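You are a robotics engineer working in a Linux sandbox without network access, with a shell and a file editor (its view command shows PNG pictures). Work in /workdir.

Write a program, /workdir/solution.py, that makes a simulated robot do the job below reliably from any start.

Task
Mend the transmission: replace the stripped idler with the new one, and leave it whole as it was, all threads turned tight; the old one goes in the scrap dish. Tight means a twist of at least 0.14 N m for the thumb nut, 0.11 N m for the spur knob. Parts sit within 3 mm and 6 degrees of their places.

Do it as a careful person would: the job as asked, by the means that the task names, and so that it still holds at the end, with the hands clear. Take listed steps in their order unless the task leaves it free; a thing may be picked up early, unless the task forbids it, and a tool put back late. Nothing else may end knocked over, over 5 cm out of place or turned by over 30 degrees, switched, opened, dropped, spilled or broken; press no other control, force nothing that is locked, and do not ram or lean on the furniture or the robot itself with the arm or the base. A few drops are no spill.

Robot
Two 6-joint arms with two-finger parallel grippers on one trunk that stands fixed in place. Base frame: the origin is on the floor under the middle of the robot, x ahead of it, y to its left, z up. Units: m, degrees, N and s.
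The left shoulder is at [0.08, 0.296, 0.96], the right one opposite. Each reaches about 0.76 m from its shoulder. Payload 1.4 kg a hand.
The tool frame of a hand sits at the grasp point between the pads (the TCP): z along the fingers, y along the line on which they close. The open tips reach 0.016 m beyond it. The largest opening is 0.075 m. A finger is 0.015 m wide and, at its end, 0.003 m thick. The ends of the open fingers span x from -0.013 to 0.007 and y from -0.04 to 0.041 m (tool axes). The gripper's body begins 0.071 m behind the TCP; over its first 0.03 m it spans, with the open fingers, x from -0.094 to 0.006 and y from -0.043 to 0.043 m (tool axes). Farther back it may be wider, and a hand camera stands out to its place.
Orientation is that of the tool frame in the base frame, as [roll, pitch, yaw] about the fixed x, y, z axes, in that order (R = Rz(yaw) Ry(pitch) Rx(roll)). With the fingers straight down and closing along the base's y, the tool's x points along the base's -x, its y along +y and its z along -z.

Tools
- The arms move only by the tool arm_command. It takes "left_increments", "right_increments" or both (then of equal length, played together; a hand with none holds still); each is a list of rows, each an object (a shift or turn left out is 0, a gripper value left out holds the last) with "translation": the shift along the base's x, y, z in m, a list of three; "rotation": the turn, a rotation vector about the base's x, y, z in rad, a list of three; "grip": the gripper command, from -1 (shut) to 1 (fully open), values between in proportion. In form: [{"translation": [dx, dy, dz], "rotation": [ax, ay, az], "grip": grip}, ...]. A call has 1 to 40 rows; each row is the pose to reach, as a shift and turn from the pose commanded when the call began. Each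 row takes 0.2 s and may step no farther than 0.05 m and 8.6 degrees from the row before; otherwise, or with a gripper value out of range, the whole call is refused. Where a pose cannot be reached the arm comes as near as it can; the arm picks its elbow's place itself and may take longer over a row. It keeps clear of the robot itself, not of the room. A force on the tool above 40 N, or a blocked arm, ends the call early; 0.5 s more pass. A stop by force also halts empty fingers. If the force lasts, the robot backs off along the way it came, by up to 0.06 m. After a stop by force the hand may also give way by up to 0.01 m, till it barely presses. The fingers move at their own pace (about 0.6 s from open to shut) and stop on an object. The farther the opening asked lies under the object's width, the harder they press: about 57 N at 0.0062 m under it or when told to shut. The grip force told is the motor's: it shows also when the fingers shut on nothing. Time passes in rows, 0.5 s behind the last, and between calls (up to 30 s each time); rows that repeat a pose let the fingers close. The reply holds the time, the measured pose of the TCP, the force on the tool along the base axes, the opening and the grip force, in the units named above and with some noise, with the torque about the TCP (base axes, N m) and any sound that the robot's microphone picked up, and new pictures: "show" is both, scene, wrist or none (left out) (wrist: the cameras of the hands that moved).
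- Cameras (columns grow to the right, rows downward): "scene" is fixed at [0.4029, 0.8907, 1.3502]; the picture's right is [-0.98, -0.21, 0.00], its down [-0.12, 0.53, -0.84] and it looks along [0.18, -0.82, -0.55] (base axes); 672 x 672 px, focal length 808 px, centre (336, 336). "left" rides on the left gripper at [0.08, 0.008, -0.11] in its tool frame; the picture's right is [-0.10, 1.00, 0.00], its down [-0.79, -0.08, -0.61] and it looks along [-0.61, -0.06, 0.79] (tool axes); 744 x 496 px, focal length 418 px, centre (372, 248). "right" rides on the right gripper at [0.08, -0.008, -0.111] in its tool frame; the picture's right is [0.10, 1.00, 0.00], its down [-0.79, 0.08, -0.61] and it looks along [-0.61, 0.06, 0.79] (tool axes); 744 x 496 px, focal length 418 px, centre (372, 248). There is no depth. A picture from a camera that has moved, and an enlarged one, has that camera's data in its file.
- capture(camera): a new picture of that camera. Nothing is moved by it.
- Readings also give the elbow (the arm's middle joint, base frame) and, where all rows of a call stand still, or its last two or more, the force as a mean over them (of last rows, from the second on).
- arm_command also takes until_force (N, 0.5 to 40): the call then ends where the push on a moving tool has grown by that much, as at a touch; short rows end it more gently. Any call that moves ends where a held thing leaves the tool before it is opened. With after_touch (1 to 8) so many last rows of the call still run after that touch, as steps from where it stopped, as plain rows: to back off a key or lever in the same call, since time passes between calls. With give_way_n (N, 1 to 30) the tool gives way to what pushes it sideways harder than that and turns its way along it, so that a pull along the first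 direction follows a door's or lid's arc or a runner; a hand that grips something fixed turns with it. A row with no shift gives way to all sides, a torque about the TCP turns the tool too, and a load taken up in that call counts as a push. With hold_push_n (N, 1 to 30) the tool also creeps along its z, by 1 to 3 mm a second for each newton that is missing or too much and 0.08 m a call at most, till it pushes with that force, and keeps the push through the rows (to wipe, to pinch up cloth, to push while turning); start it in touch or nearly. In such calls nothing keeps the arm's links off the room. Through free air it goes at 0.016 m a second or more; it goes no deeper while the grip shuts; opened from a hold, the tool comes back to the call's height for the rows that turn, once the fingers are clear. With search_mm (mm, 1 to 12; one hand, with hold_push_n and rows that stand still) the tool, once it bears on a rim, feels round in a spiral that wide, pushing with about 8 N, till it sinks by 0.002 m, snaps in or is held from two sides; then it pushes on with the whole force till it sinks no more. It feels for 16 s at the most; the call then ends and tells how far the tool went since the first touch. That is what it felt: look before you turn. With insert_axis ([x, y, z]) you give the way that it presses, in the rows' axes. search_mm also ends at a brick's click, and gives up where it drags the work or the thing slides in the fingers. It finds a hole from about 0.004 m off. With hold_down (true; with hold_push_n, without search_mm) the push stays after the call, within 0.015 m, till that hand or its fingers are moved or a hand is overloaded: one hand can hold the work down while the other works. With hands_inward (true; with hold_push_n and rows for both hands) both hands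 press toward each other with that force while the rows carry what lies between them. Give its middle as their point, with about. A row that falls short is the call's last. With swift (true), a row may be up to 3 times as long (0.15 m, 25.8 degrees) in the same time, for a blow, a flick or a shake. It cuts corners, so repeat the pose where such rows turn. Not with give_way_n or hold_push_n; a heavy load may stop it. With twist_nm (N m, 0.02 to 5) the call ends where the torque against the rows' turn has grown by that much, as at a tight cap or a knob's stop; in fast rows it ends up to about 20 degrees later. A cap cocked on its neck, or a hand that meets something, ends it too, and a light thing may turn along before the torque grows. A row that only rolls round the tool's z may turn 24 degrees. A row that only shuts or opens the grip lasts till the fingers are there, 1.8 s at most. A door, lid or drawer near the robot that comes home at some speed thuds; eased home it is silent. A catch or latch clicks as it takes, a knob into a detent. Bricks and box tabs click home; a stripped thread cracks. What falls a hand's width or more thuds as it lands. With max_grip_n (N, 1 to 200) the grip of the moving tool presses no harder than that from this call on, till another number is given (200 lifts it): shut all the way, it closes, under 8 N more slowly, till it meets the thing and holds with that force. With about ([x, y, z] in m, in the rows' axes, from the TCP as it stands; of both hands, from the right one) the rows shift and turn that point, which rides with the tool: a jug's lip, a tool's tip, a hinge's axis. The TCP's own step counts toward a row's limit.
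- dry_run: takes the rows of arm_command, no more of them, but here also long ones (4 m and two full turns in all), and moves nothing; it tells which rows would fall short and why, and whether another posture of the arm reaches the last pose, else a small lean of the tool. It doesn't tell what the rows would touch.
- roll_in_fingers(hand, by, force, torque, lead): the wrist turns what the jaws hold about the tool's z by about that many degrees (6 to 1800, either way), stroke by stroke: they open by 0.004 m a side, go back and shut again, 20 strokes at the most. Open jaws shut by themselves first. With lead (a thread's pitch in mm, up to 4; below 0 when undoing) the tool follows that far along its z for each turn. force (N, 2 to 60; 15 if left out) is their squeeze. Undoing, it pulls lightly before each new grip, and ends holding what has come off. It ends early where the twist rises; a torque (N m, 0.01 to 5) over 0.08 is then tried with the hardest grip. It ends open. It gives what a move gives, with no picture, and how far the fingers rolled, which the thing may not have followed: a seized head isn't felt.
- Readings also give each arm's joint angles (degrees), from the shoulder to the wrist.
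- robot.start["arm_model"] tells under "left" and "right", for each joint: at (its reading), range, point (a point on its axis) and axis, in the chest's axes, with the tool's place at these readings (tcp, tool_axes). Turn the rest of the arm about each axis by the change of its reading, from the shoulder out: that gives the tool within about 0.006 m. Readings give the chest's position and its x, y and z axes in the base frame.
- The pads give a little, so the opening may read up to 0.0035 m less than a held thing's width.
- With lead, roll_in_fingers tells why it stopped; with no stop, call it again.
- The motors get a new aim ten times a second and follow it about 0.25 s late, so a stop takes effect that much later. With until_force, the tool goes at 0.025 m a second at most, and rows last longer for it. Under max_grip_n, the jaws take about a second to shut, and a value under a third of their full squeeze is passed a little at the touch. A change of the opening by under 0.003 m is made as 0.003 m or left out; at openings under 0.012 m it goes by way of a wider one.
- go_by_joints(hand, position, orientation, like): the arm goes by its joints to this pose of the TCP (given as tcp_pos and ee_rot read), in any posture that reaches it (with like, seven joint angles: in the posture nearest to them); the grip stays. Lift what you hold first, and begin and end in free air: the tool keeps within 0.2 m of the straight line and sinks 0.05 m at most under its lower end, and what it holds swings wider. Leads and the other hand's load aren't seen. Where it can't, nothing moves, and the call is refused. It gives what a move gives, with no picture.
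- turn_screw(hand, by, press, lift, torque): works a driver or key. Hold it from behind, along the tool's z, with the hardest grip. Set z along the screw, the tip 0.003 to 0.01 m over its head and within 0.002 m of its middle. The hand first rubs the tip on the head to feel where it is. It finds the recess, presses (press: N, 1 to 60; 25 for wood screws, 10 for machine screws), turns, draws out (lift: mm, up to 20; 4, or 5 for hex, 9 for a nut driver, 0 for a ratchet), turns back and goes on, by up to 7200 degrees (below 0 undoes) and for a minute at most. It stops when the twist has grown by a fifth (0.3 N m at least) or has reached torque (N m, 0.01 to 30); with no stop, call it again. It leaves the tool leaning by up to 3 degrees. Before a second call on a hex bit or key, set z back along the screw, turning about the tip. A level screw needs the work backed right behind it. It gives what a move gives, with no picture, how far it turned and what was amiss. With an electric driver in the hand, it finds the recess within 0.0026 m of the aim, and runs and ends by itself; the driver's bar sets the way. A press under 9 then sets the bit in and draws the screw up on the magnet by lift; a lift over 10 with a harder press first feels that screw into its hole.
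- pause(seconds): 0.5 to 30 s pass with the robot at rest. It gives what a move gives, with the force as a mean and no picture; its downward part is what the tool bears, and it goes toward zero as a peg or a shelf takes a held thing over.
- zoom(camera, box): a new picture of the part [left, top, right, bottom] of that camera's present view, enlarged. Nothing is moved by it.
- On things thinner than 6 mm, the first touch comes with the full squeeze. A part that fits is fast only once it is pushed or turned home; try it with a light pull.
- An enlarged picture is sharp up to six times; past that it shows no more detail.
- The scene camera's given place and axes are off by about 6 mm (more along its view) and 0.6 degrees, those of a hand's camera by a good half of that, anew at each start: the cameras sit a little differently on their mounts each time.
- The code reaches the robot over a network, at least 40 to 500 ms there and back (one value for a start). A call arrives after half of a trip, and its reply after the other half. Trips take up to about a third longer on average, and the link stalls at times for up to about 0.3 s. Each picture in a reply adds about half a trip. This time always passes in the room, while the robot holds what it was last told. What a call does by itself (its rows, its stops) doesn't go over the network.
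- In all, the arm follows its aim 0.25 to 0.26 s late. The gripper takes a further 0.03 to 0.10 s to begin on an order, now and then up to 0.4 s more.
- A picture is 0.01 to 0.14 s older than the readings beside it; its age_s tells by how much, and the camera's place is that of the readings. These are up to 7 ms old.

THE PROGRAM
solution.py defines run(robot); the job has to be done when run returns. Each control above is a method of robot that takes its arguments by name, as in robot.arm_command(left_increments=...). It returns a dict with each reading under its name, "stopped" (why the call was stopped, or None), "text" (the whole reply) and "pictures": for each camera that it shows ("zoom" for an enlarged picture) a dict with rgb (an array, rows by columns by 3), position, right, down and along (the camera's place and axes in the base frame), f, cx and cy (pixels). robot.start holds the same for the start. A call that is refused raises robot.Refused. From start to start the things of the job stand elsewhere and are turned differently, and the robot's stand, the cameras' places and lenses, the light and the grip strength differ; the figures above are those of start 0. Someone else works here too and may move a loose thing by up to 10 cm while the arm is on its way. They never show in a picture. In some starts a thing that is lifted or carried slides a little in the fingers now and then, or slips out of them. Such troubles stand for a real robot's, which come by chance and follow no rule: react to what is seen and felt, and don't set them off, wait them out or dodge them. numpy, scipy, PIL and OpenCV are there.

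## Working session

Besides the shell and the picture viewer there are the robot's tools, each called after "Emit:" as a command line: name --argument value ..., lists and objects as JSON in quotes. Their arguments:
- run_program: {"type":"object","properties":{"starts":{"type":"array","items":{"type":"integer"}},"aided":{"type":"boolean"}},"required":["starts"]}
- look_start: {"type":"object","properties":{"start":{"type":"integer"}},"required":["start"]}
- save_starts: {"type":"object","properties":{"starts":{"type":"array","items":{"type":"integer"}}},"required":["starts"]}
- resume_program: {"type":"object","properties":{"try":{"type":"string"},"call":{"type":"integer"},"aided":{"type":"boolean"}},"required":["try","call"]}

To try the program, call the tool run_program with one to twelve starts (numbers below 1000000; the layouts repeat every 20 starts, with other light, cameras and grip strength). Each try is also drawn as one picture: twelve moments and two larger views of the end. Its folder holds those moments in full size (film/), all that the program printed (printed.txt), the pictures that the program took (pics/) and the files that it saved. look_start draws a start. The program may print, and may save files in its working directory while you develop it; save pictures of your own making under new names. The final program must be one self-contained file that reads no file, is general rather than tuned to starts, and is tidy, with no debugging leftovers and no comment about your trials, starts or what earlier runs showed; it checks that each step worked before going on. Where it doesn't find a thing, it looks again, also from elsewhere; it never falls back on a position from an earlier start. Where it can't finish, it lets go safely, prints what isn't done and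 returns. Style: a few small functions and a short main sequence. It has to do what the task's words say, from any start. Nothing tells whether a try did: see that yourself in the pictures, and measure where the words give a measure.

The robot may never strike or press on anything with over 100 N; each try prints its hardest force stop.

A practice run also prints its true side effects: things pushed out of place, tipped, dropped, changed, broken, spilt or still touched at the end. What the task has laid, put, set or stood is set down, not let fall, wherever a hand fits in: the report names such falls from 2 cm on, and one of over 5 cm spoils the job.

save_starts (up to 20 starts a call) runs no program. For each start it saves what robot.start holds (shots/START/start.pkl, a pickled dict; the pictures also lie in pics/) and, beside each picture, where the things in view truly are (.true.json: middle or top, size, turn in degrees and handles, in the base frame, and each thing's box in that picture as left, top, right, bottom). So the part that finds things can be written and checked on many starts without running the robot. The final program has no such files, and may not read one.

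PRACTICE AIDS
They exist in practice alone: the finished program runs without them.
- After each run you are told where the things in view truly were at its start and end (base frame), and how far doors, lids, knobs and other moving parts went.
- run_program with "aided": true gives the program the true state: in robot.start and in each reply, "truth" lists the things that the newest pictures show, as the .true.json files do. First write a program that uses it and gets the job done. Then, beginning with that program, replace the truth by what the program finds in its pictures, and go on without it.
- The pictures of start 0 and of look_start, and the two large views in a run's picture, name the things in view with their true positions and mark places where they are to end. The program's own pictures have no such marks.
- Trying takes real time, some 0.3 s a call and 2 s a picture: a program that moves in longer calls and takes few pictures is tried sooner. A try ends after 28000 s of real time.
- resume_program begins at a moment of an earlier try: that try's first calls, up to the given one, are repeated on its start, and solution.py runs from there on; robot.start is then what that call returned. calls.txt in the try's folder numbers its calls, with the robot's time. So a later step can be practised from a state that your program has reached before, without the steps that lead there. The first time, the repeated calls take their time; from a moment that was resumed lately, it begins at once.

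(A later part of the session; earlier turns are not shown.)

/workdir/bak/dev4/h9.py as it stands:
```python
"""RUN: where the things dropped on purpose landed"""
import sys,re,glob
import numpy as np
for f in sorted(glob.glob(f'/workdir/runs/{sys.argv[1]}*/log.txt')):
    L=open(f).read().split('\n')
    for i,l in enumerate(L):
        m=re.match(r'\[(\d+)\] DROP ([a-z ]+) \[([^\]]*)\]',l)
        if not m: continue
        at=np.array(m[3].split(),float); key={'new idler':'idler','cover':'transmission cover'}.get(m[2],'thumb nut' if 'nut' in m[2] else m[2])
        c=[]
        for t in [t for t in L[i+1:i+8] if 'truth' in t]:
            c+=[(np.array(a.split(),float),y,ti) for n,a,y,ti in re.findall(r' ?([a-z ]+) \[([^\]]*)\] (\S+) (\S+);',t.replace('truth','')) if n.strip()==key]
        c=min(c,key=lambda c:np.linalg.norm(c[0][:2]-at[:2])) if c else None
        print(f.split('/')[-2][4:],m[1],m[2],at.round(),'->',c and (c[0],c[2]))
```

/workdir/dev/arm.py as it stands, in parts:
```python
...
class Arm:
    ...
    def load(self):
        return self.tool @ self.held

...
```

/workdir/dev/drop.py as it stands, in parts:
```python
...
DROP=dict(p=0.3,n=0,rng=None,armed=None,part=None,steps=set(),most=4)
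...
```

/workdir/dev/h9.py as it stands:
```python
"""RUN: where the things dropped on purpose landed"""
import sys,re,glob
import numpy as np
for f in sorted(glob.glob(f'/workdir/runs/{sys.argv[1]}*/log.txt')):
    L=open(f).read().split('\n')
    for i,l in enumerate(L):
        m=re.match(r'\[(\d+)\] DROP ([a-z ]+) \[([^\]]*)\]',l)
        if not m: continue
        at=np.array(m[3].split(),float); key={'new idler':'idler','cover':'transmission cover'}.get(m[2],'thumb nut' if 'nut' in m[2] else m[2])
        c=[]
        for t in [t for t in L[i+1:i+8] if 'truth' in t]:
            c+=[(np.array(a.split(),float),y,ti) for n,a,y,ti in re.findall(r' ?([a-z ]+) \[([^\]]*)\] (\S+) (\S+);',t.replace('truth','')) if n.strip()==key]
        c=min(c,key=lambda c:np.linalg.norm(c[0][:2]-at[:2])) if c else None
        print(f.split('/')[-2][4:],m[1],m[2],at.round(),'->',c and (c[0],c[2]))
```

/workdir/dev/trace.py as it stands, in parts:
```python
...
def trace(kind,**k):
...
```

Emit:
run_program --starts '[60,61,62,63,64,65]' --aided true

```text
start 60: the program ran to its end; ended at 824 s after 422 calls; force stops 0; side effects: none; picture: runs/038_start60/film.png
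truly, at the start (base frame, m): idler middle [0.559, 0.036, 0.749], turned 127.0 degrees; transmission cover middle [0.56, 0.202, 0.775], turned -90.0 degrees; spur gear middle [0.56, 0.232, 0.796], turned -90.0 degrees; thumb nut middle [0.56, 0.272, 0.793], turned -90.0 degrees; thumb nut middle [0.56, 0.132, 0.793], turned -90.0 degrees; spur knob middle [0.56, 0.232, 0.81], turned -90.0 degrees; gear scrap top [0.528, -0.086, 0.744], turned -138.0 degrees; scrap dish middle [0.528, -0.086, 0.752], turned -138.0 degrees
truly, at the end (base frame, m): top gear middle [0.56, 0.232, 0.78], turned -90.0 degrees; idler middle [0.559, 0.036, 0.749], turned 127.0 degrees; transmission cover middle [0.561, 0.203, 0.775], turned -90.0 degrees; spur gear middle [0.455, 0.314, 0.747], turned 29.0 degrees; thumb nut middle [0.44, 0.208, 0.747], turned -30.0 degrees; thumb nut middle [0.464, 0.181, 0.747], turned 145.0 degrees; spur knob middle [0.457, 0.254, 0.747], turned -15.0 degrees; gear scrap top [0.528, -0.086, 0.744], turned -138.0 degrees
[147] MISHAP drop 
[344] MISHAP drop 
[365] MISHAP the right thumb nut is not in the fingers 
[390] MISHAP the right thumb nut is not in the fingers 
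[416] MISHAP the right thumb nut is not in the fingers 
FAILED at step 7

start 61: the program ran to its end; ended at 315 s after 165 calls; force stops 1, the hardest at 40 N; side effects: none; picture: runs/038_start61/film.png
truly, at the start (base frame, m): idler middle [0.286, 0.04, 0.749], turned -134.0 degrees; transmission cover middle [0.41, 0.102, 0.775], turned -90.0 degrees; spur gear middle [0.41, 0.132, 0.796], turned -90.0 degrees; thumb nut middle [0.41, 0.172, 0.793], turned -90.0 degrees; thumb nut middle [0.41, 0.032, 0.793], turned -90.0 degrees; spur knob middle [0.41, 0.132, 0.81], turned -90.0 degrees; gear scrap top [0.442, -0.207, 0.744], turned -76.0 degrees; scrap dish middle [0.442, -0.207, 0.752], turned -76.0 degrees; leaflet middle [0.712, 0.115, 0.873], turned -74.0 degrees
truly, at the end (base frame, m): idler middle [0.263, 0.027, 0.749], turned -143.0 degrees; transmission cover middle [0.41, 0.102, 0.775], turned -90.0 degrees; spur gear middle [0.41, 0.132, 0.796], turned -90.0 degrees; thumb nut middle [0.41, 0.172, 0.793], turned -90.0 degrees; thumb nut middle [0.41, 0.032, 0.793], turned -90.0 degrees; spur knob middle [0.253, -0.046, 0.752], turned 113.0 degrees; gear scrap top [0.442, -0.207, 0.744], turned -76.0 degrees; scrap dish middle [0.442, -0.207, 0.752], turned -76.0 degrees
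[91] MISHAP drop 
[112] MISHAP the spur knob is not in the fingers 
[143] MISHAP the left arm stopped in row 1 (left hand): the force on the tool passed its limit at 40
[159] text: left hand out of reach, approached as far as the arm can: row 1 (row 1: the arm would me
[159] MISHAP the left arm fell short 
FAILED at step 4

start 62: the program ran to its end; ended at 349 s after 230 calls; force stops 0; side effects: none; picture: runs/038_start62/film.png
truly, at the start (base frame, m): idler middle [0.333, -0.038, 0.749], turned -23.0 degrees; transmission cover middle [0.51, 0.102, 0.775], turned -90.0 degrees; spur gear middle [0.51, 0.132, 0.796], turned -90.0 degrees; thumb nut middle [0.51, 0.172, 0.793], turned -90.0 degrees; thumb nut middle [0.51, 0.032, 0.793], turned -90.0 degrees; spur knob middle [0.51, 0.132, 0.81], turned -90.0 degrees; gear scrap top [0.525, -0.21, 0.744], turned -91.0 degrees; scrap dish middle [0.525, -0.21, 0.752], turned -91.0 degrees
truly, at the end (base frame, m): idler middle [0.333, -0.038, 0.749], turned -23.0 degrees; transmission cover middle [0.51, 0.102, 0.775], turned -90.0 degrees; spur gear middle [0.51, 0.132, 0.796], turned -90.0 degrees; thumb nut middle [0.51, 0.172, 0.793], turned -90.0 degrees; thumb nut middle [0.51, 0.032, 0.793], turned -90.0 degrees; gear scrap top [0.525, -0.21, 0.744], turned -91.0 degrees; scrap dish middle [0.525, -0.21, 0.752], turned -91.0 degrees
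[97] text: heard: thud
[98] MISHAP drop 
[144] MISHAP the spur knob is not in the fingers 
[196] MISHAP the spur knob is not in the fingers 
[224] MISHAP the spur knob is not in the fingers 
FAILED at step 4

start 63: the program ran to its end; ended at 1412 s after 714 calls; force stops 0; side effects: none; picture: runs/038_start63/film.png
truly, at the start (base frame, m): idler middle [0.337, 0.302, 0.749], turned -113.0 degrees; transmission cover middle [0.51, 0.202, 0.775], turned -90.0 degrees; spur gear middle [0.51, 0.232, 0.796], turned -90.0 degrees; thumb nut middle [0.51, 0.272, 0.793], turned -90.0 degrees; thumb nut middle [0.51, 0.132, 0.793], turned -90.0 degrees; spur knob middle [0.51, 0.232, 0.81], turned -90.0 degrees; gear scrap top [0.498, -0.032, 0.744], turned 52.0 degrees; scrap dish middle [0.498, -0.032, 0.752], turned 52.0 degrees
truly, at the end (base frame, m): top gear middle [0.51, 0.232, 0.78], turned -90.0 degrees; transmission cover middle [0.511, 0.202, 0.775], turned -90.0 degrees; spur gear middle [0.396, 0.233, 0.749], turned -162.0 degrees; thumb nut middle [0.51, 0.272, 0.793], turned -31.0 degrees; thumb nut middle [0.51, 0.132, 0.793], turned -38.0 degrees; spur knob middle [0.406, 0.254, 0.747], turned -136.0 degrees; stripped idler middle [0.503, -0.036, 0.753], turned -34.0 degrees; gear scrap top [0.498, -0.032, 0.744], turned 52.0 degrees
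[205] MISHAP drop 
[680] MISHAP drop 
[689] MISHAP the spur gear lies upside down, and is too flat to be turned over 
[699] MISHAP the spur gear lies upside down, and is too flat to be turned over 
[708] MISHAP the spur gear lies upside down, and is too flat to be turned over 
FAILED at step 14

start 64: the program ran to its end; ended at 1078 s after 562 calls; force stops 3, the hardest at 40 N; side effects: none; picture: runs/038_start64/film.png
truly, at the start (base frame, m): idler middle [0.442, -0.056, 0.749], turned 21.0 degrees; transmission cover middle [0.41, 0.102, 0.775], turned -90.0 degrees; spur gear middle [0.41, 0.132, 0.796], turned -90.0 degrees; thumb nut middle [0.41, 0.172, 0.793], turned -90.0 degrees; thumb nut middle [0.41, 0.032, 0.793], turned -90.0 degrees; spur knob middle [0.41, 0.132, 0.81], turned -90.0 degrees; gear scrap top [0.579, -0.105, 0.744], turned -120.0 degrees; scrap dish middle [0.579, -0.105, 0.752], turned -120.0 degrees; leaflet middle [0.68, 0.212, 0.873], turned -84.0 degrees
truly, at the end (base frame, m): top gear middle [0.41, 0.132, 0.78], turned -89.0 degrees; output gear middle [0.41, 0.073, 0.771], turned -90.0 degrees; idler middle [0.41, 0.109, 0.771], turned 129.0 degrees; transmission cover middle [0.392, 0.2, 0.762], turned 24.0 degrees; spur gear middle [0.304, 0.207, 0.747], turned -74.0 degrees; thumb nut middle [0.336, 0.106, 0.747], turned -35.0 degrees; thumb nut middle [0.26, 0.137, 0.747], turned -75.0 degrees; spur knob middle [0.306, 0.15, 0.747], turned -46.0 degrees; stripped idler middle [0.587, -0.103, 0.753], turned -63.0 degrees; gear scrap top [0.58, -0.105, 0.744], turned -120.0 degrees
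[376] text: heard: thud
[377] MISHAP drop 
[395] MISHAP the new idler is not in the fingers 
[413] MISHAP the new idler is not in the fingers 
[434] MISHAP? not made out in hand new idler
[492] MISHAP drop 
[502] MISHAP the cover is out of reach 
[512] MISHAP the cover is out of reach 
[542] MISHAP the right arm stopped in row 13 (right hand): the force on the tool passed its limit at
FAILED at step 11
[547] MISHAP the right arm stopped in row 5 (right hand): the force on the tool passed its limit at 
[552] MISHAP the right arm stopped in row 4 (right hand): the force on the tool passed its limit at

start 65: the program ran to its end; ended at 3097 s after 1276 calls; force stops 0; side effects: none; picture: runs/038_start65/film.png
truly, at the start (base frame, m): idler middle [0.53, 0.12, 0.749], turned -153.0 degrees; transmission cover middle [0.46, 0.252, 0.775], turned -90.0 degrees; spur gear middle [0.46, 0.282, 0.796], turned -90.0 degrees; thumb nut middle [0.46, 0.322, 0.793], turned -90.0 degrees; thumb nut middle [0.46, 0.182, 0.793], turned -90.0 degrees; spur knob middle [0.46, 0.282, 0.81], turned -90.0 degrees; gear scrap top [0.54, -0.082, 0.744], turned -63.0 degrees; scrap dish middle [0.54, -0.082, 0.752], turned -63.0 degrees; leaflet middle [0.718, 0.314, 0.873], turned -81.0 degrees
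truly, at the end (base frame, m): top gear middle [0.46, 0.282, 0.78], turned -90.0 degrees; transmission cover middle [0.459, 0.251, 0.775], turned -90.0 degrees; spur gear middle [0.356, 0.243, 0.747], turned -45.0 degrees; thumb nut middle [0.46, 0.322, 0.793], turned -37.0 degrees; thumb nut middle [0.46, 0.181, 0.794], turned -144.0 degrees; spur knob middle [0.357, 0.303, 0.747], turned -135.0 degrees; stripped idler middle [0.546, -0.082, 0.753], turned -52.0 degrees; gear scrap top [0.54, -0.082, 0.744], turned -63.0 degrees
[274] MISHAP drop 
[295] MISHAP? not made out in hand right thumb nut
[318] MISHAP drop 
[339] MISHAP the fingers missed the cover 
[481] MISHAP drop 
[554] MISHAP drop 
[581] MISHAP the fingers missed the cover 
[673] MISHAP the cover does not go home 
[930] MISHAP the right thumb nut does not get tight on its seat 
[1043] MISHAP the right thumb nut does not get tight on its seat 
[1157] MISHAP the right thumb nut does not get tight on its seat 
[1270] MISHAP the right thumb nut does not get tight on its seat 
FAILED at step 13
```

```bash
cd /workdir; python3 dev/h9.py 038; cat > /tmp/r.sh <<'E'
for s in ${@:2}; do echo "=== $s"; grep -nE "DROP|fits |found|turn over|close up|body grip|MISHAP|down |pick |seen " runs/$1_start$s/log.txt | awk '/DROP/{f=1} f' | grep -v "fits$" | sed -E 's/\| [lr] t[0-9]+//; s/ Tz.* w / w /; s/ +/ /g' | cut -c1-210 | head -${N:-30}; done
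E
bash /tmp/r.sh 038 60 61 62
```

```text
start60 145 spur gear [-102.   -8.   89.] -> (array([-96.,   0.,   7.]), '0')
start60 342 right thumb nut [-53. -25.  86.] -> (array([-96., -21.,   7.]), '180')
start61 89 spur knob [ 1. 31. 91.] -> (array([-24., -23.,  58.]), '90')
start62 96 spur knob [ 0. 31. 84.] -> (array([-545.,   58., -682.]), '90')
start63 203 left thumb nut [-84.  87.  92.] -> (array([-85.,  86.,   7.]), '0')
start63 678 spur gear [-36.  15.  92.] -> (array([-114.,   31.,    9.]), '164')
start64 375 new idler [ 13. -74.  83.] -> (array([ 57., -13.,  13.]), '90')
start64 490 cover [-16. 123.  91.] -> (array([-18.,  98.,  22.]), '29')
start65 272 right thumb nut [-23. -53.  93.] -> (array([-127., -194.,    7.]), '180')
start65 316 cover [-43. 118.  90.] -> (array([-17., 119.,  15.]), '9')
start65 479 new idler [ 0.  7. 83.] -> (array([-151.,   24.,    9.]), '0')
start65 552 cover [ 12. 131.  88.] -> (array([ 15., 133.,  10.]), '0')
=== 60
67:[145] DROP spur gear [-101.7 -8.3 89.4]
70:[147] MISHAP drop pads [-100.1 -9. 106.4] lag [ 0.7 -0.5 1.4] -0.1 F [ 1.2 -0.7 1.3] w 0.0 sq 0.0
76:[156] fits [-96.8 -0.1 5.1] 3 41 51; [-102.5 1.5 11.8] 179 26 19;
77:[156] found spur gear [-97. -0. 2.1] 0.1 3.4 err [-0.6 -0.1 2.1] yaw -47.0 tilt 0
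78:[156] pick spur gear left 20 -59.9
81:[158] seen spur gear [ 0.3 -1.9 -1.3 -0.2 0.3 -18.4] err [-0.7 -2. -1.3] yaw -47.0 tilt 0
89:[177] down spur gear [-104.4 109.8 0.8] [13.7 10.5 6. 1.9 0.5 0.5 0.4] pads [-104.6 109.7 14.8] lag [ 0.6 -0.1 5.3] 0.0 F [-1.8 -0.1 3. ] w 16.3 sq 45.8
121:[268] down left thumb nut [-119.7 4.6 -0.6] [12.1 8.4 4.8 0.4 -0.8 -0.8 -0.9] pads [-118. 4. 9.9] lag [ 0.3 -0.4 4.7] -0.0 F [-0.8 0.2 3.8] w 18.4 sq 44.9
149:[342] DROP right thumb nut [-53.1 -24.6 86.4]
152:[344] MISHAP drop pads [-53.4 -26.5 103.9] lag [ 0.7 -0.4 -1.1] -0.1 F [ 1.6 -0.4 -1.3] w 0.0 sq 44.3
162:[357] fits [-95.3 -21.9 6.4] 179 48 36; [-125.5 6.4 24.2] 3 40 50; [-125.5 6.3 24.3] 2 36 45; [-96.4 -21.6 7.2] 174 30 22; [-97.1 -21.2 9.9] 3 26 33;
163:[357] found right thumb nut [-126. 6.6 14.7] 5.9 3.3 err [-5.6 0.4 15.2] yaw -30.0 tilt 0
164:[357] turn over right thumb nut left 0 20 20
166:[359] close up [-130.9 5.1 23.8] 1.5 err [-11. -0.9 14.7] yaw -30.0 tilt 0
167:[364] body grip pads [-131.2 5.9 22.8] lag [0.5 1.1 1.6] -0.0 F [-2.8 0.9 1.8] w 0.0 sq 44.1
169:[365] MISHAP the right thumb nut is not in the fingers pads [-131. 5.2 126.2] lag [ 0.8 0.4 -3.8] -0.1 F [ 0.3 0.5 -1.9] w 0.0 sq 44.1
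180:[379] fits [-94.7 -21.8 6.2] 177 48 36; [-128.9 8. 24.4] 3 44 55; [-128.6 8. 23.9] 2 42 52; [-96.6 -20.7 7.3] 171 35 26; [-97.3 -20.5 10. ] 1 29 36;
181:[379] found right thumb nut [-129.4 8. 14.8] 0.5 2.7 err [-9. 2. 15.3] yaw -30.0 tilt 0
182:[379] turn over right thumb nut left 0 20 20
184:[381] close up [-131.8 6.4 23.9] 1.8 err [-11.8 0.4 14.8] yaw -30.0 tilt 0
185:[389] body grip pads [-132.4 6.2 22.7] lag [ 0.2 -0.2 -0.8] -0.1 F [0.1 0.1 0. ] w 0.0 sq 44.0
187:[390] MISHAP the right thumb nut is not in the fingers pads [-134.8 6.7 126.5] lag [-2.1 0.3 -3.5] -0.0 F [-4. 1.3 -1.5] w 0.0 sq 43.6
197:[403] fits [-129. 8.5 24.2] 3 45 56; [-128.9 8.5 24. ] 2 43 54; [-94.4 -21.6 5.7] 178 40 30; [-96.8 -20.6 7.3] 171 39 29; [-97.4 -20.3 9.9] 1 25 32;
198:[403] found right thumb nut [-129.5 8.6 14.6] -1.9 2.7 err [-9.1 2.5 15.1] yaw -30.0 tilt 0
199:[403] turn over right thumb nut left 0 20 20
201:[405] close up [-133.1 6.3 24.6] 1.7 err [-13.2 0.3 15.5] yaw -30.0 tilt 0
202:[415] body grip pads [-132.4 7.1 25.3] lag [-1.3 0.5 -1.9] -0.0 F [-4.6 0.4 0.3] w 0.0 sq 43.5
204:[416] MISHAP the right thumb nut is not in the fingers pads [-132.7 7.7 126.6] lag [-1.6 1. -3.3] -0.1 F [ 0.3 0.4 -1.7] w 0.0 sq 43.9
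=== 61
44:[89] DROP spur knob [ 0.6 31. 91.4]
47:[91] MISHAP drop pads [ 0.6 30.9 103.8] lag [0.6 0.8 1.6] 0.2 F [-0.1 1. 0.8] w 0.0 sq 39.4
57:[104] fits [ 32.8 -99.1 15.5] 176 30 0; [-22.9 -25.1 56.1] 88 30 31; [ 29.3 -96.1 19.3] 94 26 0; [ 29.5 -96.2 19.2] 86 26 0; [24.6 71.9 19.3] 93 25 0;
58:[104] found spur knob [-24.5 -31.1 55.9] 121.2 88.2 err [ 1.4 -1.3 -1.9] yaw 165.0 tilt 90
59:[104] turn over spur knob left 10 -10 40
61:[106] close up [-24.1 -23.9 56.6] 86.5 err [ 0.1 -0.1 -1.4] yaw 165.0 tilt 90
62:[111] body grip pads [-24.5 -23.7 55.6] lag [0. 0.2 1.4] -0.3 F [-0.7 -0.5 0.3] w 13.4 sq 53.0
64:[112] MISHAP the spur knob is not in the fingers pads [-25.3 -22. 125. ] lag [-0.7 1.8 -5. ] -0.1 F [-0.9 0.7 -1.4] w 13.4 sq 52.8
75:[126] fits [-151.5 -152.1 12.2] 89 33 33; [35.4 68.6 15.5] 177 27 0; [31.1 68.7 20.1] 77 26 0; [ 35.5 -97.2 15.3] 178 25 0; [35.9 68.6 15.1] 177 25 0;
76:[126] found spur knob [-145.7 -154.3 12.1] 171.1 89.2 err [ 0.7 -0.8 0.2] yaw 69.0 tilt 90
77:[126] turn over spur knob left -60 40 -30
79:[128] close up [-149.7 -158.5 12. ] 89.6 err [ 2.5 -7.2 0.1] yaw 69.0 tilt 90
82:[143] MISHAP the left arm stopped in row 1 (left hand): the force on the tool passed its limit at 40 N (the readings are from after the stop); the commanded pose is now the measured one pads [-149.9 -162.2 1
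92:[156] fits [-154.9 -148.6 12.5] 98 28 32; [-156.4 -149.3 12.6] 84 26 21; [-156.5 -149.2 12.9] 84 25 21; [ 39.7 -73. 14.9] 176 25 0; [-155. -148.5 12.9] 98 23 27;
93:[156] found spur knob [-149.4 -146. 13.4] 125.4 97.8 err [ 1.4 -1. 0.4] yaw 113.0 tilt 90
94:[156] turn over spur knob left 50 20 -30
96:[158] close up [-154.3 -145.4 12.2] 88.6 err [1.9 2.3 0.3] yaw 113.0 tilt 90
99:[159] MISHAP the left arm fell short pads [-153.7 -148.4 36.2] lag [0. 0. 0.] -0.0 F [ 1.7 -5. -0.7] w 39.4 sq 0.1
=== 62
46:[96] DROP spur knob [ 0.4 30.6 84.2]
50:[98] MISHAP drop pads [ 0.6 30.7 93.7] lag [0.6 0.7 2.1] 0.0 F [-0.1 0.5 0.4] w 0.0 sq 37.8
59:[110] fits [ 30.6 -96.2 18.6] 86 31 0; [ 33.4 -98.9 15.5] 177 30 0; [29.7 67.2 19.9] 79 26 0; [ 30.2 -95.8 19. ] 87 26 0; [34.2 67.1 14.8] 177 26 0;
65:[116] fits [21.4 68.5 15.2] 175 28 0; [ 21.3 -97.1 15.1] 175 26 0; [ 19. -94.1 18.9] 94 25 0; [ 18.7 -93.9 19.3] 93 24 0; [ 19.6 -87.4 18.9] 92 24 0;
76:[127] fits [-4.4 32.6 71.9] 20 9 0; [-39.3 28.9 36.2] 86 8 8; [-37.2 29.6 39.3] 88 6 6;
77:[127] found spur knob [-35.8 23.9 35.7] 173.7 85.7 err [507.2 -27.4 718.2] yaw 6.0 tilt 90
78:[127] turn over spur knob left -30 40 -30
80:[129] close up [-39.3 28.9 36.2] 85.7 err [507.2 -27.4 718.2] yaw 6.0 tilt 90
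81:[143] body grip pads [-41.9 26. 35. ] lag [1. 5.7 0.5] 0.3 F [1.6 0.7 1. ] w 0.0 sq 38.2
83:[144] MISHAP the spur knob is not in the fingers pads [-42.7 24.2 126.1] lag [ 0.3 4. -3.9] 0.2 F [ 0.6 -0.4 -2.1] w 0.0 sq 38.2
93:[157] fits [39. 67.8 14.8] 176 37 0; [ 39. -98.4 14.9] 177 36 0; [34.8 68. 18.9] 93 34 0; [ 34.2 -95.1 19.5] 83 34 0; [ 28.1 -96.4 19.2] 93 32 0;
98:[162] fits [47.6 66.9 15.9] 173 20 0; [38.9 72.6 18.3] 90 19 0; [46.1 68.3 17.3] 83 17 0; [42.6 68.6 19.3] 103 16 0; [52.3 66.5 12.4] 86 16 0;
105:[169] fits [ 22.8 -97.8 16. ] 176 34 0; [ 23.2 -98.4 15.1] 176 32 0; [22.8 67.6 15.3] 176 30 0; [ 20.5 -95.2 19.4] 93 29 0; [ 20.7 -95.4 19.2] 94 27 0;
109:[173] fits [67. 60.9 8.8] 178 31 0; [46.9 59.1 17.8] 92 24 0; [59.8 62.3 13.2] 110 23 0; [69.9 60.5 6.7] 1 21 0; [55.3 67.3 12.5] 91 20 0;
116:[180] fits [49.1 36.3 15.3] 178 35 0; [49.8 36. 14.8] 178 34 0; [ 57.6 -140. 8.4] 177 31 0; [47.8 36.9 16. ] 110 26 0; [ 58.4 -141. 7.7] 4 26 0;
117:[180] found spur knob [-42.7 13.2 24.9] -23.9 86.5 err [504. -50.8 707.3] yaw 6.0 tilt 90
118:[180] turn over spur knob left 0 30 20
120:[182] close up [-43. 7. 25.3] 86.5 err [504. -50.8 707.3] yaw 6.0 tilt 90
121:[195] body grip pads [-43.9 7.7 23.4] lag [-1.2 1.5 -3.5] 0.1 F [ 0.7 -0.4 -0.9] w 0.0 sq 39.0
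123:[196] MISHAP the spur knob is not in the fingers pads [-43.8 6.3 125.2] lag [-1.2 0.1 -4.8] -0.1 F [-1.2 1.5 -2. ] w 0.0 sq 39.5
132:[208] fits [40.1 70.7 15. ] 177 35 0; [39.7 70.7 15.6] 177 33 0; [35.6 70.7 19.2] 91 32 0; [36.4 70.7 18.5] 90 29 0; [ 40.5 -95. 15.1] 177 28 0;
138:[214] fits [38.4 72.4 18.8] 92 22 0; [47.9 67.1 15.7] 174 21 0; [-42. 3.5 24.2] 171 16 12; [45.3 69.8 18.1] 90 14 0; [52.6 66.8 12.1] 87 14 0;
139:[214] found spur knob [-41.3 4.1 30.3] -178.7 171.5 err [504.9 -53.6 705.4] yaw 6.0 tilt 90
140:[214] turn over spur knob left 0 40 -30
142:[216] close up [-42. 3.5 24.2] 171.5 err [504.9 -53.6 705.4] yaw 6.0 tilt 90
143:[223] body grip pads [-41.5 3.2 24.6] lag [0.4 0.2 2.6] -0.0 F [ 0.2 -0.6 0.2] w 0.0 sq 39.1
145:[224] MISHAP the spur knob is not in the fingers pads [-43.8 3.9 126.8] lag [-1.9 0.9 -3.2] -0.1 F [ 0.1 0.9 -0.5] w 0.0 sq 39.2
```

```bash
cd /workdir; N=42 bash /tmp/r.sh 038 64 65 | grep -vE "^[0-9]+:\[[0-9]+\] (pick|seen)" | cut -c1-180
```

```text
=== 64
173:[375] DROP new idler [ 13.1 -73.5 83. ]
177:[377] MISHAP drop pads [ 13.7 -71.1 103.2] lag [-2. 3.4 -1.7] -0.1 F [-0.1 1.2 -0.1] w 0.0 sq 38.8
183:[386] fits [ 43.3 -11. 28.1] 105 23 22; [41.8 -8.9 29.3] 99 23 22; [38.2 -9. 30.5] 78 21 22;
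184:[386] found new idler [ 42. -13.8 30.1] 1.8 99.2 err [-15.3 8.6 15.6] yaw -42.0 tilt 90
185:[386] turn over new idler left 0 30 -30
187:[388] close up [41.8 -8.9 29.3] 99.2 err [-15.3 8.6 15.6] yaw -42.0 tilt 90
188:[394] body grip pads [42. -8.3 29.1] lag [-0. -1.6 0.6] -0.2 F [-1.6 0.6 0.5] w 0.0 sq 36.0
190:[395] MISHAP the new idler is not in the fingers pads [ 40.3 -6.1 127.5] lag [-1.6 0.5 -2.4] -0.2 F [ 0. -0.1 -1.9] w 0.0 sq 35.9
196:[404] fits [41.6 -7.7 28.9] 100 27 26; [32.5 -3.8 36.6] 77 18 19;
197:[404] found new idler [ 41.6 -12.6 29.8] 7.1 99.7 err [-15.4 9.8 15.2] yaw -42.0 tilt 90
198:[404] turn over new idler left 0 20 20
200:[406] close up [41.6 -7.7 28.9] 99.7 err [-15.4 9.8 15.2] yaw -42.0 tilt 90
201:[412] body grip pads [40.8 -6.8 29. ] lag [ 0.1 -1. 2.9] 0.1 F [ 3.2 -2.6 -1.2] w 0.0 sq 34.3
203:[413] MISHAP the new idler is not in the fingers pads [ 37.9 -6.1 126.2] lag [-2.8 -0.5 -3.8] -0.1 F [-4. 3.1 -1.6] w 0.0 sq 34.2
209:[422] fits [59.5 -7.2 15.1] 97 32 31; [59.2 -9.1 15.1] 89 20 20; [56. -3.2 15.2] 78 20 21;
210:[422] found new idler [62.4 -3.1 15.7] 136.5 96.9 err [-0. 2.1 1.5] yaw -42.0 tilt 90
211:[422] turn over new idler left 10 20 -30
213:[424] close up [60.1 -7.4 15.4] 92.7 err [0.1 2.2 2.2] yaw -42.0 tilt 90
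214:[431] body grip pads [60.6 -7.6 14.3] lag [0.2 0.3 0.8] 0.1 F [ 0.7 -0.2 0.3] w 26.4 sq 50.0
216:[434] MISHAP? not made out in hand new idler
219:[443] down new idler [-121. -26.4 0.7] [13.7 9.7 4.8 1.1 0.6 0.4 0.1] pads [-121.4 -25.9 14.1] lag [-0.9 -1.4 5.4] 0.2 F [-1.2 2.2 1.1] w 26.4 sq 49.9
226:[452] fits [-116.9 -34.8 7.1] 8 29 33; [-119.3 -31.8 14.5] 178 27 23; [-120.3 -31.9 14.4] 93 22 18; [-120.6 -33.1 15.5] 98 19 18; [-118.9 -29.8 15.6] 84 19 17;
227:[452] found new idler [-117.4 -34.4 2.1] 2.2 7.5 err [ 0.6 -0.2 2.5] yaw 150.0 tilt 0
255:[490] DROP cover [-16.4 123.4 90.8]
258:[492] MISHAP drop pads [-16.2 122.5 102.7] lag [ 0.1 -0.2 -2.3] -0.2 F [ 1. -0.4 -0.3] w 0.0 sq 38.4
265:[502] fits [-11.9 98.9 18.6] 28 73 89; [-5. 0.6 20.4] 3 63 78; [-15. 100.6 23.5] 27 52 64;
266:[502] found cover [-13.1 93. 8.9] 117.6 28.1 err [ 1.6 -1.3 -3.9] yaw 24.0 tilt 29
268:[502] MISHAP the cover is out of reach pads [-94. 144.1 174.4] lag [-0.9 -3.6 -0.4] -0.6 F [-0.6 -0.2 -1. ] w 20.1 sq 0.1
275:[512] fits [-13.2 100.6 22.8] 29 75 94; [-1.5 -3.4 15.7] 1 59 72; [-4. -1.7 21.3] 6 59 71;
276:[512] found cover [-16. 94. 13.8] 113.2 28.7 err [0.1 0.7 1. ] yaw 24.0 tilt 29
278:[512] MISHAP the cover is out of reach pads [-90.8 119.8 174.5] lag [-0.8 1.5 -0.4] 0.2 F [-0.5 0.5 0.7] w 32.0 sq 0.0
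285:[522] fits [-3.9 -1.5 19. ] 3 62 75;
286:[522] found cover [-4.4 3.9 8.9] 1.7 2.6 err [ 13.9 -94.5 -2.6] yaw 24.0 tilt 29
287:[522] turn over cover right 91.7 20 20
289:[525] close up [-3.8 -0.9 16.4] 1.2 err [ 14.2 -93.9 -5.4] yaw 24.0 tilt 29
290:[541] body grip pads [-4.8 0.1 23.3] lag [ 0.4 3.8 42.8] -0.5 F [-4.5 -5.9 14.6] w 55.1 sq 50.3
293:[542] MISHAP the right arm stopped in row 13 (right hand): the force on the tool passed its limit at 40 N (the readings are from after the stop); the commanded pose is now the 
299:[547] MISHAP the right arm stopped in row 5 (right hand): the force on the tool passed its limit at 40 N (the readings are from after the stop); the commanded pose is now the m
=== 65
127:[272] DROP right thumb nut [-23. -52.9 93.1]
130:[274] MISHAP drop pads [-22. -50.8 106.9] lag [0.2 1.2 1.8] 0.2 F [-1.1 0.3 0.5] w 0.0 sq 38.5
137:[284] fits [-126.3 -194. 6.2] 177 26 19; [-127.4 -191. 10.5] 3 21 26;
138:[284] found right thumb nut [-127.6 -190.5 0.9] -3.2 2.9 err [-0.5 3.1 1.4] yaw -129.0 tilt 180
145:[295] MISHAP? not made out in hand right thumb nut
148:[304] down right thumb nut [-149.3 49.8 -3.4] [13.1 8.9 5.3 1.5 -2.7 -3.3 -3.9] pads [-148.9 50.2 7.7] lag [ 0.7 -0.2 3.8] -0.1 F [-1.8 -0.9 6.7] w 18.5 sq 49.8
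157:[316] DROP cover [-42.7 118.5 89.8]
160:[318] MISHAP drop pads [-41.3 120.6 104.9] lag [-0.5 0.5 -0.1] 0.0 F [-0.6 -0.2 0.6] w 0.0 sq 36.3
167:[328] fits [ 0.1 -5. 14.7] 1 91 114; [-11.1 118.7 15.2] 9 73 91; [-10.4 118.8 14.3] 9 72 89; [-10.1 118.8 14.2] 8 61 76;
168:[328] found cover [0. 0.1 4.4] 0.9 0.5 err [ 17.1 -119. -0.1] yaw 5.0 tilt 9
177:[335] height: not seen cover
180:[339] MISHAP the fingers missed the cover pads [ 0.8 -0.1 42. ] lag [ 1.1 -0.1 0.5] 0.3 F [-0.1 -0.3 0.4] w 13.2 sq 50.0
191:[353] found cover [-14. 119.3 0. ] -84.4 0.0 err [ 3. 0.3 -4.5] yaw 5.0 tilt 9
192:[353] turn over cover left 5.6 20 20
194:[355] close up [ -9.8 119.7 14.2] 8.5 err [12.2 1.1 -0.6] yaw 5.0 tilt 9
195:[370] body grip pads [ -8.6 117.8 15.3] lag [ 6.2 -0.7 7.9] 0.1 F [-1.8 0.6 4.8] w 55.9 sq 49.9
199:[382] down cover [-121. 231.3 1.2] [12.9 9.4 5.1 2.2 1.9 0.7 0.4] pads [-119.6 228.6 12.4] lag [-1. 1.3 5.8] 0.0 F [-3. -1.6 4.3] w 55.9 sq 48.9
204:[389] fits [-116.9 224. 11.1] 1 77 96; [-7.9 -1.7 34.2] 14 41 51; [-2.1 -4.2 27.2] 11 40 50; [-9.3 -0.1 35.5] 12 33 41; [-21.5 -10. 29.2] 16 27 33;
205:[389] found cover [-119.3 228.3 0.8] 29.0 0.7 err [-4.3 8.4 1.3] yaw 120.0 tilt 0
214:[407] down cover [ 30.1 260.1 0.6] [13.3 9.7 5.3 2. 0.4 0.1 -0.3] pads [ 28.9 259.9 14.4] lag [0.1 0.2 5.6] -0.1 F [-1.1 -0.2 1.4] w 54.5 sq 50.2
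217:[411] found scrap dish [ 84.5 -342.6 0. ] 26.2 0.0 err [ 4.5 -8.6 0.5] yaw -63.0 tilt 0
227:[435] down stripped idler [-103.5 -251.8 2.5] [13.9 10. 6.9 2.9 2.1 1.8 1.3] pads [-103.9 -251.5 20.4] lag [ 1.3 -1.6 6.5] -0.1 F [ 0.7 -0.3 2.8] w 13.7 sq 50.1
237:[463] down stripped idler [ 88.7 -338.7 -0.3] [14.2 10.8 7.4 4.9 0.5 -3.6 -5. -5.2 -5.7] pads [ 89.7 -338.6 18. ] lag [3.8 1. 7.1] -0.1 F [2.7 0.9 0.5] w 13.7 sq 50.1
245:[479] DROP new idler [ 0.2 7.3 83.4]
248:[481] MISHAP drop pads [ 0.1 4.8 100.6] lag [-0.2 -0. -3.2] 0.3 F [ 0.6 -0.3 -0.4] w 0.0 sq 38.4
272:[509] fits [-151.8 24.2 7. ] 5 25 31; [-152.6 22.8 15.1] 93 13 13; [-152.7 22.9 14.4] 88 13 13; [-152.1 23. 14.4] 90 8 8;
273:[509] found new idler [-152.2 24.3 2. ] -3.0 4.8 err [-0.5 0.1 2.5] yaw -156.0 tilt 0
301:[552] DROP cover [ 11.5 130.7 87.7]
304:[554] MISHAP drop pads [ 12.3 126. 103.7] lag [-1.2 -2.2 -1.3] -0.3 F [ 0.5 -0.7 -0.1] w 0.0 sq 38.1
```

```bash
cd /workdir; python3 - <<'E'
import pickle,numpy as np
for run,a,b in (('038_start61',127,143),('037_start62',114,129)):
  TR,log,marks=pickle.load(open(f'runs/{run}/trace.pkl','rb'))
  for n,name,k,o in log:
    if a<=n<=b and name=='arm_command': print(n,o['left_joint angles'],o['left_ee_rot'],o['left_tcp_pos'], o['left_wrist_force'],o['left_ft_torque'],o['left_elbow'])
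E
sed -n 77,84p runs/038_start61/log.txt | cut -c1-330; ls runs/038_start61/pics | grep scene.png | tr '\n' ' '
```

```text
127 [59.0, 23.7, 0.0, 130.0, -10.3, 89.6, -0.4] [-179.9, 36.5, 120.5] [0.2635, -0.0396, 0.7893] [0.4, 0.9, 2.2] [0.12, 0.04, 0.04] [0.125, 0.1921, 1.202]
129 [59.1, 30.2, 0.0, 129.8, -15.9, 89.7, -0.3] [-180.0, 35.9, 120.5] [0.2639, -0.0419, 0.7581] [-0.8, 2.2, 2.3] [0.11, 0.04, 0.0] [0.1381, 0.169, 1.1881]
130 [58.9, 30.3, 0.0, 129.1, -15.9, 89.3, -0.4] [-179.6, 36.6, 120.5] [0.2672, -0.0465, 0.7607] [-0.3, 0.1, 0.9] [0.02, -0.05, 0.02] [0.1392, 0.1691, 1.1881]
131 [59.1, 30.4, 0.0, 129.1, -16.0, 89.4, -0.4] [-179.7, 36.6, 120.4] [0.2664, -0.0469, 0.7601] [-0.5, 0.5, 0.9] [0.03, 0.02, 0.05] [0.139, 0.1681, 1.1881]
132 [59.1, 30.4, 0.0, 129.1, -16.2, 89.4, -0.4] [-179.7, 36.7, 120.4] [0.2666, -0.0471, 0.7602] [0.5, -0.3, 0.0] [0.03, 0.01, 0.04] [0.139, 0.1681, 1.1881]
133 [59.1, 30.3, 0.0, 129.1, -16.1, 89.4, -0.6] [-179.9, 36.6, 120.2] [0.2664, -0.0466, 0.7601] [1.3, -2.0, 0.8] [0.11, 0.09, 0.05] [0.139, 0.1681, 1.1881]
134 [59.3, 32.5, 0.0, 129.2, -18.0, 89.5, -0.5] [-179.9, 36.4, 120.0] [0.265, -0.0471, 0.7497] [-1.5, 2.9, 8.9] [0.02, 0.15, -0.09] [0.143, 0.1609, 1.1829]
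135 [59.2, 32.5, 0.0, 129.2, -18.1, 89.5, -0.7] [-179.9, 36.4, 120.0] [0.2654, -0.0467, 0.7496] [-2.2, 4.7, 9.4] [-0.06, 0.14, -0.06] [0.143, 0.1609, 1.1829]
136 [59.1, 32.5, 0.0, 129.4, -18.5, 89.4, -0.7] [-179.9, 36.6, 120.1] [0.2661, -0.0463, 0.7495] [-2.3, 4.8, 11.5] [0.0, 0.21, -0.11] [0.143, 0.1609, 1.1829]
137 [59.2, 32.5, 0.0, 129.3, -18.2, 89.4, -0.7] [-179.9, 36.5, 120.0] [0.2651, -0.0469, 0.7493] [-4.7, 9.4, 10.9] [-0.21, 0.11, -0.12] [0.143, 0.1609, 1.1829]
138 [59.1, 32.5, 0.0, 129.3, -18.3, 89.3, -0.7] [-179.8, 36.5, 120.1] [0.2658, -0.0465, 0.749] [-4.1, 7.5, 13.9] [-0.16, 0.18, -0.12] [0.143, 0.1609, 1.1829]
139 [59.0, 32.5, 0.0, 129.3, -18.3, 89.2, -0.7] [-179.8, 36.5, 120.1] [0.2658, -0.0464, 0.7489] [-4.6, 9.0, 16.2] [-0.12, 0.22, -0.15] [0.143, 0.1609, 1.1829]
140 [59.0, 32.6, 0.0, 129.3, -18.3, 89.1, -0.5] [-179.5, 36.5, 120.3] [0.2655, -0.0465, 0.7488] [-5.4, 11.5, 17.7] [-0.13, 0.24, -0.17] [0.143, 0.1609, 1.1829]
141 [59.0, 32.6, 0.0, 129.3, -18.4, 89.2, -0.5] [-179.5, 36.6, 120.3] [0.2654, -0.0466, 0.7487] [-5.0, 10.9, 18.8] [-0.16, 0.24, -0.22] [0.143, 0.1609, 1.1829]
142 [58.9, 32.6, 0.0, 129.3, -18.4, 89.0, -0.5] [-179.4, 36.5, 120.4] [0.2657, -0.0465, 0.7487] [-6.1, 11.6, 19.3] [-0.19, 0.24, -0.27] [0.1437, 0.1611, 1.1819]
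143 [59.2, 32.7, 0.0, 129.4, -19.4, 88.9, -0.4] [-179.2, 37.3, 120.4] [0.2655, -0.0497, 0.7497] [0.0, -0.7, 1.4] [0.09, 0.05, -0.01] [0.143, 0.1599, 1.182]
114 [36.4, 31.3, 0.0, 116.0, 1.3, 111.9, 34.0] [-178.0, 37.6, -175.5] [0.4312, 0.0749, 0.7897] [0.5, 0.6, 3.0] [0.04, 0.12, -0.03] [0.1859, 0.2071, 1.186]
116 [36.5, 35.3, 0.0, 117.6, -4.3, 111.9, 34.1] [-178.0, 37.5, -175.5] [0.4286, 0.0755, 0.7626] [0.0, 1.0, 3.2] [0.04, 0.15, -0.06] [0.1988, 0.197, 1.1749]
117 [36.4, 35.3, 0.0, 117.9, -4.7, 111.9, 34.1] [-177.9, 37.6, -175.4] [0.4286, 0.0765, 0.7621] [0.5, -0.2, 0.4] [-0.02, 0.04, -0.07] [0.1988, 0.197, 1.1749]
118 [36.5, 35.3, 0.0, 118.2, -5.0, 112.0, 34.1] [-178.0, 37.7, -175.5] [0.4278, 0.0769, 0.7612] [-0.2, -0.3, 0.6] [-0.04, 0.04, -0.01] [0.1988, 0.197, 1.1749]
119 [36.5, 37.3, 0.0, 118.4, -7.3, 112.1, 34.1] [-178.0, 37.8, -175.4] [0.4279, 0.0767, 0.7499] [-0.9, 0.4, 4.6] [0.01, 0.07, 0.0] [0.2049, 0.1929, 1.1701]
120 [36.5, 37.3, 0.0, 118.4, -7.3, 112.1, 34.0] [-178.0, 37.8, -175.5] [0.428, 0.0769, 0.7499] [-1.2, 1.4, 4.5] [0.05, 0.05, 0.0] [0.2049, 0.1929, 1.1701]
121 [36.6, 37.4, 0.0, 118.5, -7.5, 112.3, 34.1] [-178.1, 38.0, -175.5] [0.4278, 0.0765, 0.7498] [-2.9, 2.0, 5.1] [-0.1, 0.06, 0.03] [0.2051, 0.1921, 1.1701]
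122 [36.3, 37.4, 0.0, 118.5, -7.5, 112.1, 33.9] [-178.1, 37.8, -175.5] [0.429, 0.0782, 0.7493] [-6.8, 2.9, 7.3] [-0.1, -0.02, 0.07] [0.2049, 0.193, 1.17]
123 [36.5, 37.4, 0.0, 118.5, -7.5, 112.2, 33.9] [-178.2, 37.9, -175.6] [0.4284, 0.0773, 0.7497] [-2.5, 1.5, 5.4] [-0.1, 0.04, -0.07] [0.2049, 0.193, 1.17]
124 [36.6, 37.4, 0.0, 118.5, -7.5, 112.2, 33.9] [-178.2, 37.9, -175.6] [0.4282, 0.0769, 0.7497] [-2.8, 2.4, 6.1] [-0.13, 0.07, -0.03] [0.2049, 0.193, 1.17]
125 [36.4, 37.5, 0.0, 118.3, -7.2, 112.1, 33.7] [-178.4, 37.8, -175.9] [0.4288, 0.078, 0.7495] [-7.7, 3.5, 8.4] [-0.14, -0.06, 0.03] [0.2049, 0.193, 1.17]
126 [36.7, 37.5, 0.0, 118.2, -7.2, 112.3, 33.7] [-178.5, 37.9, -176.1] [0.4278, 0.0766, 0.7497] [-4.0, 3.9, 7.1] [-0.14, 0.02, -0.07] [0.205, 0.1919, 1.1699]
127 [36.6, 37.5, 0.0, 118.2, -7.2, 112.2, 33.7] [-178.5, 37.8, -176.1] [0.4281, 0.0769, 0.7495] [-5.5, 3.5, 9.2] [-0.24, -0.04, -0.1] [0.2049, 0.1921, 1.1689]
128 [36.5, 37.6, 0.0, 118.1, -7.4, 112.0, 33.8] [-178.1, 37.8, -175.8] [0.4288, 0.0756, 0.7495] [-3.6, 2.4, 6.6] [0.06, 0.08, -0.01] [0.2049, 0.1921, 1.1689]
129 [36.5, 20.3, 0.0, 111.2, 18.5, 111.8, 33.9] [-179.1, 36.5, -176.4] [0.4225, 0.0804, 0.8665] [-0.5, 0.3, -1.3] [0.03, -0.06, 0.02] [0.15, 0.234, 1.208]
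[126] turn over spur knob left -60 40 -30
[128] #32 n3 f418 share 0.79 d [-0.6 -1.6  3. ] [ 0.4 -0.6  0. ]
[128] close up [-149.7 -158.5   12. ] 89.6 err [ 2.5 -7.2  0.1] yaw 69.0 tilt 90
[143] STOPPED stopped in row 1 (left hand): the force on the tool passed its limit at 40 N (the readings are from after the stop); the commanded pose is now the measured one
Trouble: the left arm stopped in row 1 (left hand): the force on the tool passed its limit at 40 N (the readings are from after the stop); the commanded pose is now the measured one
[143] MISHAP the left arm stopped in row 1 (left hand): the force on the tool passed its limit at 40 N (the readings are from after the stop); the commanded pose is now the measured one | l t283 pads [-149.9 -162.2   16.2] lag [0. 0. 0.] 0.0 F [ 0.  -0.7  1.4] Tz -0.01 w 19.4 sq 0.2
   truth idler [-147.  -75.    9.] -143.0 0; transmission cover [ 0.  0. 35.] -90.0 0; spur gear [ 0. 30. 56.] -90.0 0; thumb nut [ 0. 70. 53.] -90.0 0; thumb nut [  0. -70.  53.] -90.0 0; spur knob [-157. -148.   12.] 113.0 90; scrap dish [  32. -309.   12.] -76.0 0;
[148] == recovered
000_scene.png 118_scene.png 120_scene.png 143_scene.png 176_scene.png 193_scene.png 
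```

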